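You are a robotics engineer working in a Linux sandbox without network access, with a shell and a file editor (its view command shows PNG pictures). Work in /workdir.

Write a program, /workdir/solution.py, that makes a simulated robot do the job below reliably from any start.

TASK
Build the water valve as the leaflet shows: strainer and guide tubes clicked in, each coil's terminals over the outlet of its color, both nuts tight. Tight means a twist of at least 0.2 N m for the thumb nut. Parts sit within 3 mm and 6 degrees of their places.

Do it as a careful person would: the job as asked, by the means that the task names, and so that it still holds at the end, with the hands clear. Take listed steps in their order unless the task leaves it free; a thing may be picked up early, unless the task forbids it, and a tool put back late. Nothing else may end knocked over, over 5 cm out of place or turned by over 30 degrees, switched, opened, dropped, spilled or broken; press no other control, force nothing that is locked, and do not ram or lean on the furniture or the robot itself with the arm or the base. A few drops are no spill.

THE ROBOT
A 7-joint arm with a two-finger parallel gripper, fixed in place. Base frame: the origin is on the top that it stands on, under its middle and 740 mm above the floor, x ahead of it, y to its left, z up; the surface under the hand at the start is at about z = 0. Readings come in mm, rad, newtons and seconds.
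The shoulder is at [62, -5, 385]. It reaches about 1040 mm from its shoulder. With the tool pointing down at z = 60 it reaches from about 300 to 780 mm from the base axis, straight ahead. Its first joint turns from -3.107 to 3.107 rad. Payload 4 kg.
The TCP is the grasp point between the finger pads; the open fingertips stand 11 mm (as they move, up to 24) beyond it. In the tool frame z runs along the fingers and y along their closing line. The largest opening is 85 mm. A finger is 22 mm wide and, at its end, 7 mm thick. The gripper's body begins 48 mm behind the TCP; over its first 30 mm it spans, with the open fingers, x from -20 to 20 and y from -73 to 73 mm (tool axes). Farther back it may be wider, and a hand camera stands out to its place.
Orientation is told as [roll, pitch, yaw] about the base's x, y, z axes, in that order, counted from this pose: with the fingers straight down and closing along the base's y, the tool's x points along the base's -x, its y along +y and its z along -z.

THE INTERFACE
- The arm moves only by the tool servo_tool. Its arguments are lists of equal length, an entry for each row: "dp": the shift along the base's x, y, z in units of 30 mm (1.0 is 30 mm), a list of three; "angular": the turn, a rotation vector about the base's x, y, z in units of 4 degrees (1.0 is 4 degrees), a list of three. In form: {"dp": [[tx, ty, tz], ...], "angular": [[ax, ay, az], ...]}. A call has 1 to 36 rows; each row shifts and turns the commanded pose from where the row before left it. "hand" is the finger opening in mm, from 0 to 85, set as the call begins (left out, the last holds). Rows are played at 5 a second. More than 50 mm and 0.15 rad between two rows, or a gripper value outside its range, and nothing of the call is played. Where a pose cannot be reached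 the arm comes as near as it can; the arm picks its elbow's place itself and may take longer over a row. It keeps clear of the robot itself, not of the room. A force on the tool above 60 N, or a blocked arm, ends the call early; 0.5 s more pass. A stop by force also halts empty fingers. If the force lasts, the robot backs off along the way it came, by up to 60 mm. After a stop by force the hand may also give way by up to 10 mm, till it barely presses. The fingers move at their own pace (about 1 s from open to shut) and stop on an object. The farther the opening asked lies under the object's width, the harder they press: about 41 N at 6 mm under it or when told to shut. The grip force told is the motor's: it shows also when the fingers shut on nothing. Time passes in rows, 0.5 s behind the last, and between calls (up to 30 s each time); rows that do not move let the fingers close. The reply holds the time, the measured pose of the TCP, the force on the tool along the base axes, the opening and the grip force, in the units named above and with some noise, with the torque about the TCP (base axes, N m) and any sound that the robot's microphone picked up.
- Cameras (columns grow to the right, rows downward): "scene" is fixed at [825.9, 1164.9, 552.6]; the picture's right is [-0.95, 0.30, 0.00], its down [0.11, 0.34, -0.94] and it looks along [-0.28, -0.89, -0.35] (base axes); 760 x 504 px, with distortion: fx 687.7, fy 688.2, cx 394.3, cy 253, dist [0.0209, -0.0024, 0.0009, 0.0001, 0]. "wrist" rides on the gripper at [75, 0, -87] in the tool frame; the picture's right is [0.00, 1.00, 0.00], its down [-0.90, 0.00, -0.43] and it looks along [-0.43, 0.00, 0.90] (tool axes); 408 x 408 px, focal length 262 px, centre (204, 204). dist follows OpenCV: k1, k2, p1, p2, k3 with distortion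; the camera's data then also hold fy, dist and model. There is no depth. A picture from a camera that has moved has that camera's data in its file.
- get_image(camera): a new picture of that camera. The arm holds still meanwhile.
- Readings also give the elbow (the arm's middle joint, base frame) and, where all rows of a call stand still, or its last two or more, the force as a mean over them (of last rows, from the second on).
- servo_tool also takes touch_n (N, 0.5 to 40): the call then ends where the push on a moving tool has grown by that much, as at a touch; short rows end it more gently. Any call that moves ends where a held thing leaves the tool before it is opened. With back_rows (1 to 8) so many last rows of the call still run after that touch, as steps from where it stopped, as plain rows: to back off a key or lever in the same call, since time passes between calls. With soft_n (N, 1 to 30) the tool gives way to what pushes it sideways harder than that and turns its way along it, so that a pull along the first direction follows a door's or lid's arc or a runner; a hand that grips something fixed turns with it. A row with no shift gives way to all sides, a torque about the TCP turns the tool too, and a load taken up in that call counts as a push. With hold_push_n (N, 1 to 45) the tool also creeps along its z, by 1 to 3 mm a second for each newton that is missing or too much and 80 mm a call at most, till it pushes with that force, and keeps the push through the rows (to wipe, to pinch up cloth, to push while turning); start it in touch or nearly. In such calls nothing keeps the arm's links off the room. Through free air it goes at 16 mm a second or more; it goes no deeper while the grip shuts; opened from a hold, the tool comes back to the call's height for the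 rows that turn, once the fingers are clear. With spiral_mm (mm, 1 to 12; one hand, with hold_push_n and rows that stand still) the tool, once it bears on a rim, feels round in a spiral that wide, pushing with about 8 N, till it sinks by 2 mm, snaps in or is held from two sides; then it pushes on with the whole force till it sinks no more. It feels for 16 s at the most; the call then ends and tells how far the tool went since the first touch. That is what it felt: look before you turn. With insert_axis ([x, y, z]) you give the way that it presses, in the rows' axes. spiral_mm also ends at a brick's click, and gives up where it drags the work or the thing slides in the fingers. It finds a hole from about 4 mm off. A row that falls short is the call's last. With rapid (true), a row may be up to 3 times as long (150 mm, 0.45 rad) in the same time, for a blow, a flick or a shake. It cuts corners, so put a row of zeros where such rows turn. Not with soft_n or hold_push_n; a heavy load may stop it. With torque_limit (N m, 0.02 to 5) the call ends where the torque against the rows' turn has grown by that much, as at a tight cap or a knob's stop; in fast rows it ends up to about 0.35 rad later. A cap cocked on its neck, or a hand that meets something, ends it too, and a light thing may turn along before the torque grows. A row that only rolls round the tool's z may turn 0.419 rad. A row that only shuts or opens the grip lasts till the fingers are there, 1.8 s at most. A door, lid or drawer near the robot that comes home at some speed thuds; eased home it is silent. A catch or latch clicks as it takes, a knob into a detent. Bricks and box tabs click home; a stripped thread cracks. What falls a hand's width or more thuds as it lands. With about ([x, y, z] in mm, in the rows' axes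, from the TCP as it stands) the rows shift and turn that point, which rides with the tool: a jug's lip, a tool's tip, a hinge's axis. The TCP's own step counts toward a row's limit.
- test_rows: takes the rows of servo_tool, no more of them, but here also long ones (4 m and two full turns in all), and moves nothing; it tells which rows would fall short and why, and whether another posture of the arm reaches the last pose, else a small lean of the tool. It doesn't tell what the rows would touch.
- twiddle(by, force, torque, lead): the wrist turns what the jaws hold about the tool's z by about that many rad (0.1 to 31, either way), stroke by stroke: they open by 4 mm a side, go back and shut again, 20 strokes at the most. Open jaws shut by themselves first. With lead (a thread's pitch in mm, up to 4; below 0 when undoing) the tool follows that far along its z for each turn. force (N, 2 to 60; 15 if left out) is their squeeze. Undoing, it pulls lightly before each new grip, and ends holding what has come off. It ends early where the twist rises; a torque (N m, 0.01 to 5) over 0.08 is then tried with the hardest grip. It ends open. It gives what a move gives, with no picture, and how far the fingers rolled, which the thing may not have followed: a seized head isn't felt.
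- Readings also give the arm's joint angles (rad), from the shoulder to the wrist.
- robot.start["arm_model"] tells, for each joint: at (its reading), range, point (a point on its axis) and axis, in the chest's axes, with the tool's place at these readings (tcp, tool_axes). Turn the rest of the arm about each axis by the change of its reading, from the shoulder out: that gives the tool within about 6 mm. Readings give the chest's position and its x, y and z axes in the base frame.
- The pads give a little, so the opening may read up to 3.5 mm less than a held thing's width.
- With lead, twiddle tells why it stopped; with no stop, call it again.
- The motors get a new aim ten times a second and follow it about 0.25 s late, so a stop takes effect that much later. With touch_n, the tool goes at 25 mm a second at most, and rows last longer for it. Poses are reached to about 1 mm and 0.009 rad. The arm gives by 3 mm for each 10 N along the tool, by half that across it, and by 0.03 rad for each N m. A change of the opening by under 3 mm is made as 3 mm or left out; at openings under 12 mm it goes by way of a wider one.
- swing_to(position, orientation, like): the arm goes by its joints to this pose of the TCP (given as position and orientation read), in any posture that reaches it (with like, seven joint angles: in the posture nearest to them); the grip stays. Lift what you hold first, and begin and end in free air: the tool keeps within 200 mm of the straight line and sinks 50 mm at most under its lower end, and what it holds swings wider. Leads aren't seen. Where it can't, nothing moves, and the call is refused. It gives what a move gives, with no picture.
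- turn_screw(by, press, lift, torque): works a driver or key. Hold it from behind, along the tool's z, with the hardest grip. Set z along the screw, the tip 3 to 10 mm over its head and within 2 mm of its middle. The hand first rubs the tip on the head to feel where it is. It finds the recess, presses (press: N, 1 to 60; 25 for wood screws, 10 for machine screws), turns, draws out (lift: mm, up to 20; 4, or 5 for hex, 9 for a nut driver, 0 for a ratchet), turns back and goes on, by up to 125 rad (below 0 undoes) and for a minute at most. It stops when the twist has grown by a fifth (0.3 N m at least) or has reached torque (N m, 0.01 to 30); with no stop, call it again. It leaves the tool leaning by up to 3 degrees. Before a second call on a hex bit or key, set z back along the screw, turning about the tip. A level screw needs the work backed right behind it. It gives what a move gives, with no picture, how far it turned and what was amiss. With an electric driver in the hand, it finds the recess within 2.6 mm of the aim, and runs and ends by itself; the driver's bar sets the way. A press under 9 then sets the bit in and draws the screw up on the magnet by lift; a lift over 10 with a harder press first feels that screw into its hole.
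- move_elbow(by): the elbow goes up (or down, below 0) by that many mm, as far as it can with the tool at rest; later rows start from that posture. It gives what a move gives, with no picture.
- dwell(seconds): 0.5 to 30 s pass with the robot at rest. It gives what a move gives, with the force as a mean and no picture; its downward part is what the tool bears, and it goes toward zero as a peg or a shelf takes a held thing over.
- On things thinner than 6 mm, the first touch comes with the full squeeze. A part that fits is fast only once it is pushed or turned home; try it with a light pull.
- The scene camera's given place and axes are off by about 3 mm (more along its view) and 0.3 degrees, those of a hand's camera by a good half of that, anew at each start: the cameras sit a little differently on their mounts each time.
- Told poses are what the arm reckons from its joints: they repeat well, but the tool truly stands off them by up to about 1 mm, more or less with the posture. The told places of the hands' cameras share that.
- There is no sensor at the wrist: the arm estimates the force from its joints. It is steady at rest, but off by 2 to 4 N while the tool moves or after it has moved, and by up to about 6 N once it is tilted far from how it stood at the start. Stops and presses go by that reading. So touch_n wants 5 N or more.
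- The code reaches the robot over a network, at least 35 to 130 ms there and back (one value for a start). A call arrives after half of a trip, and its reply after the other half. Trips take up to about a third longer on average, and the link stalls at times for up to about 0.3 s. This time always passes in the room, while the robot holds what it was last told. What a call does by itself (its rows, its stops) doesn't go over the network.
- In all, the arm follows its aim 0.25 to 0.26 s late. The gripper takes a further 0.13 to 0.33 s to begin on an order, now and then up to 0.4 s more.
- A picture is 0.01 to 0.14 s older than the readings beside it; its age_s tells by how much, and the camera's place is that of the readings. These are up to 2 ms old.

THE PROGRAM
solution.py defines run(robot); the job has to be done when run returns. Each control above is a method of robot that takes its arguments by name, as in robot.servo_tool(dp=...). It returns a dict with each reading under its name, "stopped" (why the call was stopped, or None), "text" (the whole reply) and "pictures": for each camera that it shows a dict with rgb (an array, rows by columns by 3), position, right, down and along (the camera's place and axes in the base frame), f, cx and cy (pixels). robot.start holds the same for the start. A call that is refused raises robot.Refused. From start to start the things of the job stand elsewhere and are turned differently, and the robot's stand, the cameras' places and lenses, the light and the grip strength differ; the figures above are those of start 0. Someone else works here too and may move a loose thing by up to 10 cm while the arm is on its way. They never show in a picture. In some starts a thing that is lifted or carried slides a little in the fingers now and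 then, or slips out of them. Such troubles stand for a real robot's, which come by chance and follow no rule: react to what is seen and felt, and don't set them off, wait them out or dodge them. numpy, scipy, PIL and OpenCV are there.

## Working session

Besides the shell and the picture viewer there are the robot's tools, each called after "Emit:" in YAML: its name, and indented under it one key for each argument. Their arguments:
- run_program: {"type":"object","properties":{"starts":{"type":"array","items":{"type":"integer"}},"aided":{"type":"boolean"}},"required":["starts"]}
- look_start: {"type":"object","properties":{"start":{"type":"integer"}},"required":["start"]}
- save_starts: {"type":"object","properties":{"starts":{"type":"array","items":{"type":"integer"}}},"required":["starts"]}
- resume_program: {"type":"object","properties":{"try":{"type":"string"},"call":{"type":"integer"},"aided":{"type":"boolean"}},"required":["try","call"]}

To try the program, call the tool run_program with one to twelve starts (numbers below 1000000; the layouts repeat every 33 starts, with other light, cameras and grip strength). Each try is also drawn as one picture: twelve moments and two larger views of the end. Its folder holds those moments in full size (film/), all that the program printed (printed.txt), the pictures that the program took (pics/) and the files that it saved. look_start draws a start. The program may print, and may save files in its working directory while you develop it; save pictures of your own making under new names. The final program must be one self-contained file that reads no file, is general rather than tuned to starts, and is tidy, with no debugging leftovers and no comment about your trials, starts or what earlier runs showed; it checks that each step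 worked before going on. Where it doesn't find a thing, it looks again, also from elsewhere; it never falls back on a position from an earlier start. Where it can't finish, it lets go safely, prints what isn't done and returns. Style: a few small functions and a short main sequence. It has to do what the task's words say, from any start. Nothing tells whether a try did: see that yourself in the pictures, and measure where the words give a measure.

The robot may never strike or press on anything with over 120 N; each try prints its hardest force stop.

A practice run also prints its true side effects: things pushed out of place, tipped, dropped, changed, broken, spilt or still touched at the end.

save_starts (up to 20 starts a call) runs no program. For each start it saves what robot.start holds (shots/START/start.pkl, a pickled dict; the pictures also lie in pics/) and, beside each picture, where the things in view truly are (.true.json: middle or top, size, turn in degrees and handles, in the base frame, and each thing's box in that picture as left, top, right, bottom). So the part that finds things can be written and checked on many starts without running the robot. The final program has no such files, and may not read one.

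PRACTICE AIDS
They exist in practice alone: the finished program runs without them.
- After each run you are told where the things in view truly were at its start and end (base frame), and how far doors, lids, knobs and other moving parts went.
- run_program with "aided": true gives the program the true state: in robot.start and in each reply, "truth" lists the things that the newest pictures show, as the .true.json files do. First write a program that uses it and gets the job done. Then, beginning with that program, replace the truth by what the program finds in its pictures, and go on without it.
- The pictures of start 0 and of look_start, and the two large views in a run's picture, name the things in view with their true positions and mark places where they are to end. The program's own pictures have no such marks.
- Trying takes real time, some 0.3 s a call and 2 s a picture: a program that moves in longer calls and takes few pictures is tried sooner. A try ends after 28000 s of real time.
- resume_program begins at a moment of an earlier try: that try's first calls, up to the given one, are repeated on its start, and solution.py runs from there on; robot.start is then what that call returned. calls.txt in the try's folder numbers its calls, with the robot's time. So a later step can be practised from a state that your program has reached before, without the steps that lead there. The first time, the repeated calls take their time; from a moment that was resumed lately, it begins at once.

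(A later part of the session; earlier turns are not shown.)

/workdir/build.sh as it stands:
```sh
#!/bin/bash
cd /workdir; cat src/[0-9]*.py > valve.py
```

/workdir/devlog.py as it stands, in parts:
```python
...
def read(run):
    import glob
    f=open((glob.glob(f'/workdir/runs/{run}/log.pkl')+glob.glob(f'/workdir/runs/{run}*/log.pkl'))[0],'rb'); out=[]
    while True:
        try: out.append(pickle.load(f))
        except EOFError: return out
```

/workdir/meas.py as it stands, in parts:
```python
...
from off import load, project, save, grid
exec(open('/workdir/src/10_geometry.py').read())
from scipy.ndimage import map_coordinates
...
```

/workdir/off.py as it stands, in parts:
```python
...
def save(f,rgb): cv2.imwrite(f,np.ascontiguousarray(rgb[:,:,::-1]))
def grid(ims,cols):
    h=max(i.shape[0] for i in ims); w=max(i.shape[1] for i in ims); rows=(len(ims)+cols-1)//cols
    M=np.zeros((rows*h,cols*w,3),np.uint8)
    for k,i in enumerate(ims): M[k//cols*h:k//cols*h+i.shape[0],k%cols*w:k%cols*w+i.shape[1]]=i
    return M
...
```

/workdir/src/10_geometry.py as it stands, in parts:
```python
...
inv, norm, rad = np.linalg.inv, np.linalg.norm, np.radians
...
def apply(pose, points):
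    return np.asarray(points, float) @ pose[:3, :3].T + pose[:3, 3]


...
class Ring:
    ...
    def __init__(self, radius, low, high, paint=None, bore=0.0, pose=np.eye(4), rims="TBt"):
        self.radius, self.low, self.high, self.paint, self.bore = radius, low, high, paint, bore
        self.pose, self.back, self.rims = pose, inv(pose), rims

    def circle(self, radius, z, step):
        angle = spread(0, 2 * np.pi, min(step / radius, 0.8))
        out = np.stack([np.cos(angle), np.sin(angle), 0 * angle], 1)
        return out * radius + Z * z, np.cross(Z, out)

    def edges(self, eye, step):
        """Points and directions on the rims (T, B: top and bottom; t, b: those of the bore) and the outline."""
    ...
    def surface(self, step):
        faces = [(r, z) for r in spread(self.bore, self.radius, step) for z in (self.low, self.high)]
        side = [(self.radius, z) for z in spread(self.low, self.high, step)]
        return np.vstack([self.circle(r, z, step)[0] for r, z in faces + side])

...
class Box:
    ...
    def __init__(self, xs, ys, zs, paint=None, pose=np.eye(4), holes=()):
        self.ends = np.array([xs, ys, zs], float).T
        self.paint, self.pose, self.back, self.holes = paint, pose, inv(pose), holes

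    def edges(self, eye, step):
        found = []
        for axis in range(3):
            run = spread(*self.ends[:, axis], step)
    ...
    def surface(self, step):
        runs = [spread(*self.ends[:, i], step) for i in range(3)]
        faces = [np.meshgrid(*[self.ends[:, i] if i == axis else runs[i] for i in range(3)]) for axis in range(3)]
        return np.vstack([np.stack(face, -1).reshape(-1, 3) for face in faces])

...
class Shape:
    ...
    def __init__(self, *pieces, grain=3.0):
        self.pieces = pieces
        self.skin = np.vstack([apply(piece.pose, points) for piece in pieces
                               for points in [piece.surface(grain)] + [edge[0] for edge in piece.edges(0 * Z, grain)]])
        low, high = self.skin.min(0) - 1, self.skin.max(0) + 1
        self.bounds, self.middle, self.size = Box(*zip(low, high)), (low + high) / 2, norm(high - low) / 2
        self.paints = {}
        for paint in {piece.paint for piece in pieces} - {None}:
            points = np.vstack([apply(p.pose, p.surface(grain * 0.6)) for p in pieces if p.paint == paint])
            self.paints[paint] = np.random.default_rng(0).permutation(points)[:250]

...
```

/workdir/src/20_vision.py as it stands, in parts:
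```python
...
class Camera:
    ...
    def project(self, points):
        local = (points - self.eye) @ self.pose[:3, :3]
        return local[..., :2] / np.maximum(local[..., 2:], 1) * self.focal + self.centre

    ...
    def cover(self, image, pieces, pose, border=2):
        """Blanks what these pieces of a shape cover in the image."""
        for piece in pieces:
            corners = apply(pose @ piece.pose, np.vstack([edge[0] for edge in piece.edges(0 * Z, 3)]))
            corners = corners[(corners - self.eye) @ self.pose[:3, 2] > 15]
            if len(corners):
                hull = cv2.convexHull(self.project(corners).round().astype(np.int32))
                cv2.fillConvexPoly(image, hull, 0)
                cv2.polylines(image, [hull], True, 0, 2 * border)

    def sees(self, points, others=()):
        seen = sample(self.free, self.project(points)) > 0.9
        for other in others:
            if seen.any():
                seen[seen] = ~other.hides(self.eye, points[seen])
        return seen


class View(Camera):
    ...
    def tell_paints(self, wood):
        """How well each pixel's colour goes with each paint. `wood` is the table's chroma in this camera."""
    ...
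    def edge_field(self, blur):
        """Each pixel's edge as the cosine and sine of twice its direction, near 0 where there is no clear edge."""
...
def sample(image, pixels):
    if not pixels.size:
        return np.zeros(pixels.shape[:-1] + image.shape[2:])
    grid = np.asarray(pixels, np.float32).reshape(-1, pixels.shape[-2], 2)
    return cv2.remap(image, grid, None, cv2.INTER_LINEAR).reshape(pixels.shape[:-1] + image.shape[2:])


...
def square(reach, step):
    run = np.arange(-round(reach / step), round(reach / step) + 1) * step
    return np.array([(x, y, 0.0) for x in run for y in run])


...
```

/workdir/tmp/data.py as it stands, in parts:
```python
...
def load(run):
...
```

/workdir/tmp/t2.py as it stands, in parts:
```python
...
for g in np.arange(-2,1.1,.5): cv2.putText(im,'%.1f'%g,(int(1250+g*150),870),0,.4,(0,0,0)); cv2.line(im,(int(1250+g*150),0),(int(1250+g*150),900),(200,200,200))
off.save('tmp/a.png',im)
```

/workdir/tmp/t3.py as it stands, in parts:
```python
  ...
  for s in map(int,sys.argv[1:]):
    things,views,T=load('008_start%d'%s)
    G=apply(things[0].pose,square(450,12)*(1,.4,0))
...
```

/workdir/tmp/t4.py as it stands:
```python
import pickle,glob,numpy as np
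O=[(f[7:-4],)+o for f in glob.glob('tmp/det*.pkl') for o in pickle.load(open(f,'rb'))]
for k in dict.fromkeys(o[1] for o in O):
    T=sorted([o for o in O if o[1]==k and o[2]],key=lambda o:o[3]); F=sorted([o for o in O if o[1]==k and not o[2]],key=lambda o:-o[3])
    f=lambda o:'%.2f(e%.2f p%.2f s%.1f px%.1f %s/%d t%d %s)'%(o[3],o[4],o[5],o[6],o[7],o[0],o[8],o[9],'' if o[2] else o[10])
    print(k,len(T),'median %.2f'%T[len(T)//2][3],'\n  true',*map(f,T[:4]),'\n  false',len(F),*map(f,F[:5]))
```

```bash
cd /workdir; python - <<'E'
s=open('src/10_geometry.py').read()
s=s.replace('''        self.pose, self.back, self.rims = pose, inv(pose), rims
''','''        self.pose, self.back, self.rims = pose, inv(pose), rims
        self.hull = np.vstack([self.circle(radius, z, max(3, radius / 4))[0] for z in (low, high)])
''')
s=s.replace('''        self.paint, self.pose, self.back, self.holes = paint, pose, inv(pose), holes
''','''        self.paint, self.pose, self.back, self.holes = paint, pose, inv(pose), holes
        steps = np.array([step for step in itertools.product(np.linspace(0, 1, 7), repeat=3)
                          if np.isin(step, (0, 1)).sum() >= 2])
        self.hull = self.ends[0] + steps * (self.ends[1] - self.ends[0])
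''')
s=s.replace('''np.vstack([apply(piece.pose, points) for piece in pieces
                               for points in [piece.surface(grain)] + [edge[0] for edge in piece.edges(0 * Z, grain)]])''','''np.vstack([apply(piece.pose, np.vstack([piece.surface(grain), piece.hull])) for piece in pieces])''')
open('src/10_geometry.py','w').write(s)
s=open('src/20_vision.py').read()
s=s.replace("np.vstack([edge[0] for edge in piece.edges(0 * Z, 3)]))","piece.hull)")
open('src/20_vision.py','w').write(s)
E
./build.sh; (python tmp/t3.py 3 30 > tmp/o1 & python tmp/t3.py 16 17 > tmp/o2; wait); cat tmp/o1 tmp/o2; python tmp/t4.py
```

```text
3 0 searches 238 19.3s found 9 missed []
3 1 searches 146 20.2s found 5 missed ['blue coil 1.0']
3 2 searches 117 19.9s found 9 missed []
3 3 searches 104 15.9s found 6 missed ['plunger 1.2', 'brown coil 1.1']
3 4 searches 113 12.4s found 7 missed ['green coil 1.2']
3 5 searches 125 13.6s found 6 missed ['plunger 1.7']
3 6 searches 154 16.8s found 5 missed ['plunger 1.7', 'brown coil 1.9']
3 7 searches 145 13.5s found 3 missed ['plunger 1.8']
3 8 searches 95 12.9s found 11 missed ['green coil 1.3']
30 0 searches 152 14.0s found 11 missed []
30 1 searches 117 17.0s found 8 missed []
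30 2 searches 91 15.2s found 6 missed []
30 3 searches 109 17.4s found 6 missed []
30 4 searches 100 9.3s found 9 missed []
30 5 searches 118 10.7s found 8 missed []
30 6 searches 100 9.9s found 7 missed []
30 7 searches 120 12.0s found 9 missed []
30 8 searches 113 10.7s found 8 missed []
16 0 searches 581 26.0s found 5 missed []
16 1 searches 112 17.2s found 5 missed ['brown coil 1.2']
16 2 searches 105 16.4s found 6 missed []
16 3 searches 99 15.5s found 5 missed []
16 4 searches 164 17.8s found 6 missed []
16 5 searches 602 35.4s found 6 missed ['blue coil 1.4', 'green coil 1.3']
16 6 searches 137 13.2s found 7 missed ['plunger 1.6', 'plunger 1.6']
16 7 searches 133 15.4s found 6 missed ['tube 1.7']
16 8 searches 122 11.8s found 7 missed ['blue coil 1.2']
17 0 searches 160 13.8s found 7 missed []
17 1 searches 94 15.5s found 4 missed ['plunger 0.9']
17 2 searches 122 19.0s found 4 missed ['blue coil 1.0', 'brown coil 1.3']
17 3 searches 93 14.5s found 5 missed ['blue coil 1.2']
17 4 searches 94 9.7s found 8 missed []
17 5 searches 97 9.8s found 7 missed []
17 6 searches 91 8.2s found 6 missed []
17 7 searches 92 9.9s found 4 missed []
17 8 searches 73 6.3s found 5 missed []
brown coil 13 median 0.70 
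  true 0.40(e0.53 p0.43 s0.7 px2.0 3/5 t0 ) 0.49(e0.49 p0.69 s0.9 px0.9 3/2 t0 ) 0.55(e0.55 p0.69 s1.0 px1.2 17/4 t0 ) 0.58(e0.60 p0.63 s1.0 px1.2 17/8 t0 ) 
  false 326 0.84(e0.84 p0.82 s0.7 px1.4 17/2 t0 brown coil) 0.78(e0.78 p0.86 s0.7 px1.1 3/1 t0 brown coil) 0.78(e0.78 p0.86 s0.7 px1.1 3/1 t0 brown coil) 0.78(e0.78 p0.87 s1.0 px1.3 16/1 t0 brown coil) 0.78(e0.78 p0.89 s1.0 px1.1 3/3 t0 brown coil)
tube 30 median 0.50 
  true 0.31(e0.37 p0.50 s0.6 px1.9 17/6 t103 ) 0.31(e0.31 p0.92 s1.0 px2.1 16/0 t103 ) 0.39(e0.39 p0.65 s1.0 px1.7 17/5 t103 ) 0.41(e0.41 p0.69 s1.0 px1.6 3/6 t103 ) 
  false 470 0.53(e0.53 p0.71 s0.7 px1.8 3/0 t103 [109. 186.]) 0.51(e0.51 p0.78 s0.8 px1.8 3/0 t103 [ 82. 187.]) 0.43(e0.43 p0.77 s0.5 px1.9 16/7 t103 tube) 0.42(e0.42 p0.92 s0.7 px1.7 3/0 t103 [-215.  227.]) 0.42(e0.42 p0.72 s1.0 px1.7 3/0 t103 [ 51. 188.])
diaphragm 35 median 0.85 
  true 0.64(e0.64 p0.86 s1.0 px1.8 3/0 t0 ) 0.69(e0.69 p0.80 s1.0 px1.9 16/0 t0 ) 0.71(e0.71 p0.85 s1.0 px1.9 3/0 t0 ) 0.74(e0.74 p0.81 s0.8 px1.5 16/3 t0 ) 
  false 389 0.43(e0.52 p0.50 s0.8 px0.9 30/3 t0 [ 25. -40.]) 0.41(e0.41 p0.70 s0.9 px0.9 17/3 t0 [-73. -32.]) 0.40(e0.49 p0.50 s1.0 px1.2 16/5 t0 yoke) 0.40(e0.49 p0.50 s1.0 px1.2 16/5 t0 yoke) 0.40(e0.49 p0.48 s1.0 px1.2 16/5 t0 [329. 202.])
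yoke 61 median 0.72 
  true 0.20(e0.25 p0.48 s1.0 px1.2 30/4 t0 ) 0.62(e0.62 p0.92 s1.0 px1.2 30/4 t0 ) 0.62(e0.62 p0.92 s1.0 px1.2 30/4 t0 ) 0.62(e0.62 p0.92 s1.0 px1.2 30/4 t0 ) 
  false 185 0.61(e0.61 p0.93 s0.9 px1.2 3/8 t0 [ 207. -103.]) 0.61(e0.61 p0.93 s0.9 px1.2 3/8 t0 [203. -79.]) 0.52(e0.52 p0.91 s0.8 px1.2 30/5 t0 [169. -50.]) 0.52(e0.52 p0.91 s0.8 px1.2 30/5 t0 [162. -26.]) 0.52(e0.52 p0.91 s0.8 px1.2 30/5 t0 [178. -35.])
plunger 34 median 0.63 
  true 0.29(e0.36 p0.49 s1.0 px0.9 3/1 t0 ) 0.38(e0.38 p0.75 s1.0 px1.0 3/3 t0 ) 0.42(e0.42 p0.99 s0.7 px1.5 16/6 t0 ) 0.44(e0.47 p0.60 s1.0 px1.8 17/0 t0 ) 
  false 2171 0.71(e0.71 p0.69 s1.0 px1.7 3/5 t90 plunger) 0.70(e0.70 p0.66 s1.0 px1.6 16/6 t90 plunger) 0.68(e0.70 p0.63 s1.0 px1.6 16/6 t90 plunger) 0.67(e0.71 p0.62 s1.0 px1.8 3/7 t90 plunger) 0.60(e0.60 p0.96 s0.9 px1.2 16/8 t0 green coil)
blue coil 10 median 0.73 
  true 0.59(e0.72 p0.49 s1.0 px1.0 3/3 t0 ) 0.63(e0.66 p0.63 s1.0 px1.6 30/0 t0 ) 0.72(e0.75 p0.63 s1.0 px1.3 30/5 t0 ) 0.73(e0.76 p0.63 s1.0 px1.3 30/6 t0 ) 
  false 11 0.84(e0.84 p0.88 s0.5 px1.3 16/1 t0 blue coil) 0.79(e0.79 p0.84 s1.0 px1.1 3/1 t0 blue coil) 0.79(e0.79 p0.76 s1.0 px1.3 17/3 t0 blue coil) 0.78(e0.78 p0.78 s1.0 px1.4 16/5 t0 blue coil) 0.77(e0.77 p0.75 s1.0 px1.1 17/2 t0 blue coil)
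strainer 14 median 0.71 
  true 0.47(e0.47 p0.85 s1.0 px1.2 17/5 t110 ) 0.58(e0.59 p0.65 s1.0 px2.0 17/0 t110 ) 0.63(e0.63 p0.83 s1.0 px1.3 17/7 t110 ) 0.67(e0.67 p0.98 s0.5 px1.2 3/2 t0 ) 
  false 7 0.60(e0.67 p0.57 s0.6 px1.8 17/6 t110 strainer) 0.26(e0.44 p0.26 s0.7 px1.4 17/2 t0 brown coil) 0.25(e0.55 p0.15 s0.5 px1.1 3/1 t0 brown coil) 0.25(e0.50 p0.19 s1.0 px1.1 3/3 t0 brown coil) 0.24(e0.44 p0.24 s1.0 px1.3 16/1 t0 brown coil)
nut 28 median 0.79 
  true 0.28(e0.67 p0.11 s1.0 px0.9 17/2 t0 ) 0.43(e0.80 p0.23 s1.0 px1.2 3/4 t0 ) 0.53(e0.53 p0.71 s0.9 px1.9 16/7 t0 ) 0.63(e0.63 p0.97 s0.8 px0.9 3/2 t0 ) 
  false 0
green coil 11 median 0.72 
  true 0.61(e0.61 p0.77 s1.0 px1.2 17/8 t0 ) 0.66(e0.66 p0.69 s1.0 px1.2 17/4 t0 ) 0.67(e0.67 p0.80 s1.0 px1.2 16/8 t0 ) 0.71(e0.71 p0.75 s1.0 px1.7 30/0 t0 ) 
  false 8 0.80(e0.80 p0.86 s0.7 px1.4 30/3 t0 green coil) 0.75(e0.75 p0.87 s0.9 px1.4 3/8 t0 green coil) 0.74(e0.74 p0.87 s0.9 px1.4 3/8 t0 green coil) 0.69(e0.69 p0.81 s1.0 px1.3 16/5 t0 green coil) 0.58(e0.58 p0.69 s1.0 px1.2 3/4 t0 green coil)
```

```bash
cd /workdir; cat > tmp/t5.py <<'E'
from tmp.data import *
ims=[]
for s,i in ((3,1),(3,5),(16,5),(17,1)):
    things,views,T=load('008_start%d'%s); v=views[i]
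    G=apply(things[0].pose,square(450,12)*(1,.4,0))
    wood=np.median(np.vstack([sample(v.chroma,v.project(G[v.sees(G,things)])) for v in views[:4]]),0)
    v.tell_paints(wood)
    free=v.free.copy()
    for t in things: v.cover(free,t.shape.pieces[t.kind in('valve','holder'):],t.pose,3)
    e=norm(v.edge_field(0),axis=2)
    g=lambda a:np.dstack([a*255]*3).astype(np.uint8)
    im=g(e); im[free==0,2]=150
    P=v.paints
    ims+=[v.rgb.astype(np.uint8),im,(255*np.dstack([P['brown'],P['white'],P['black']])).astype(np.uint8)]
off.save('tmp/a.png',off.grid(ims,3))
E
python tmp/t5.py
```

```text
(no output)
```

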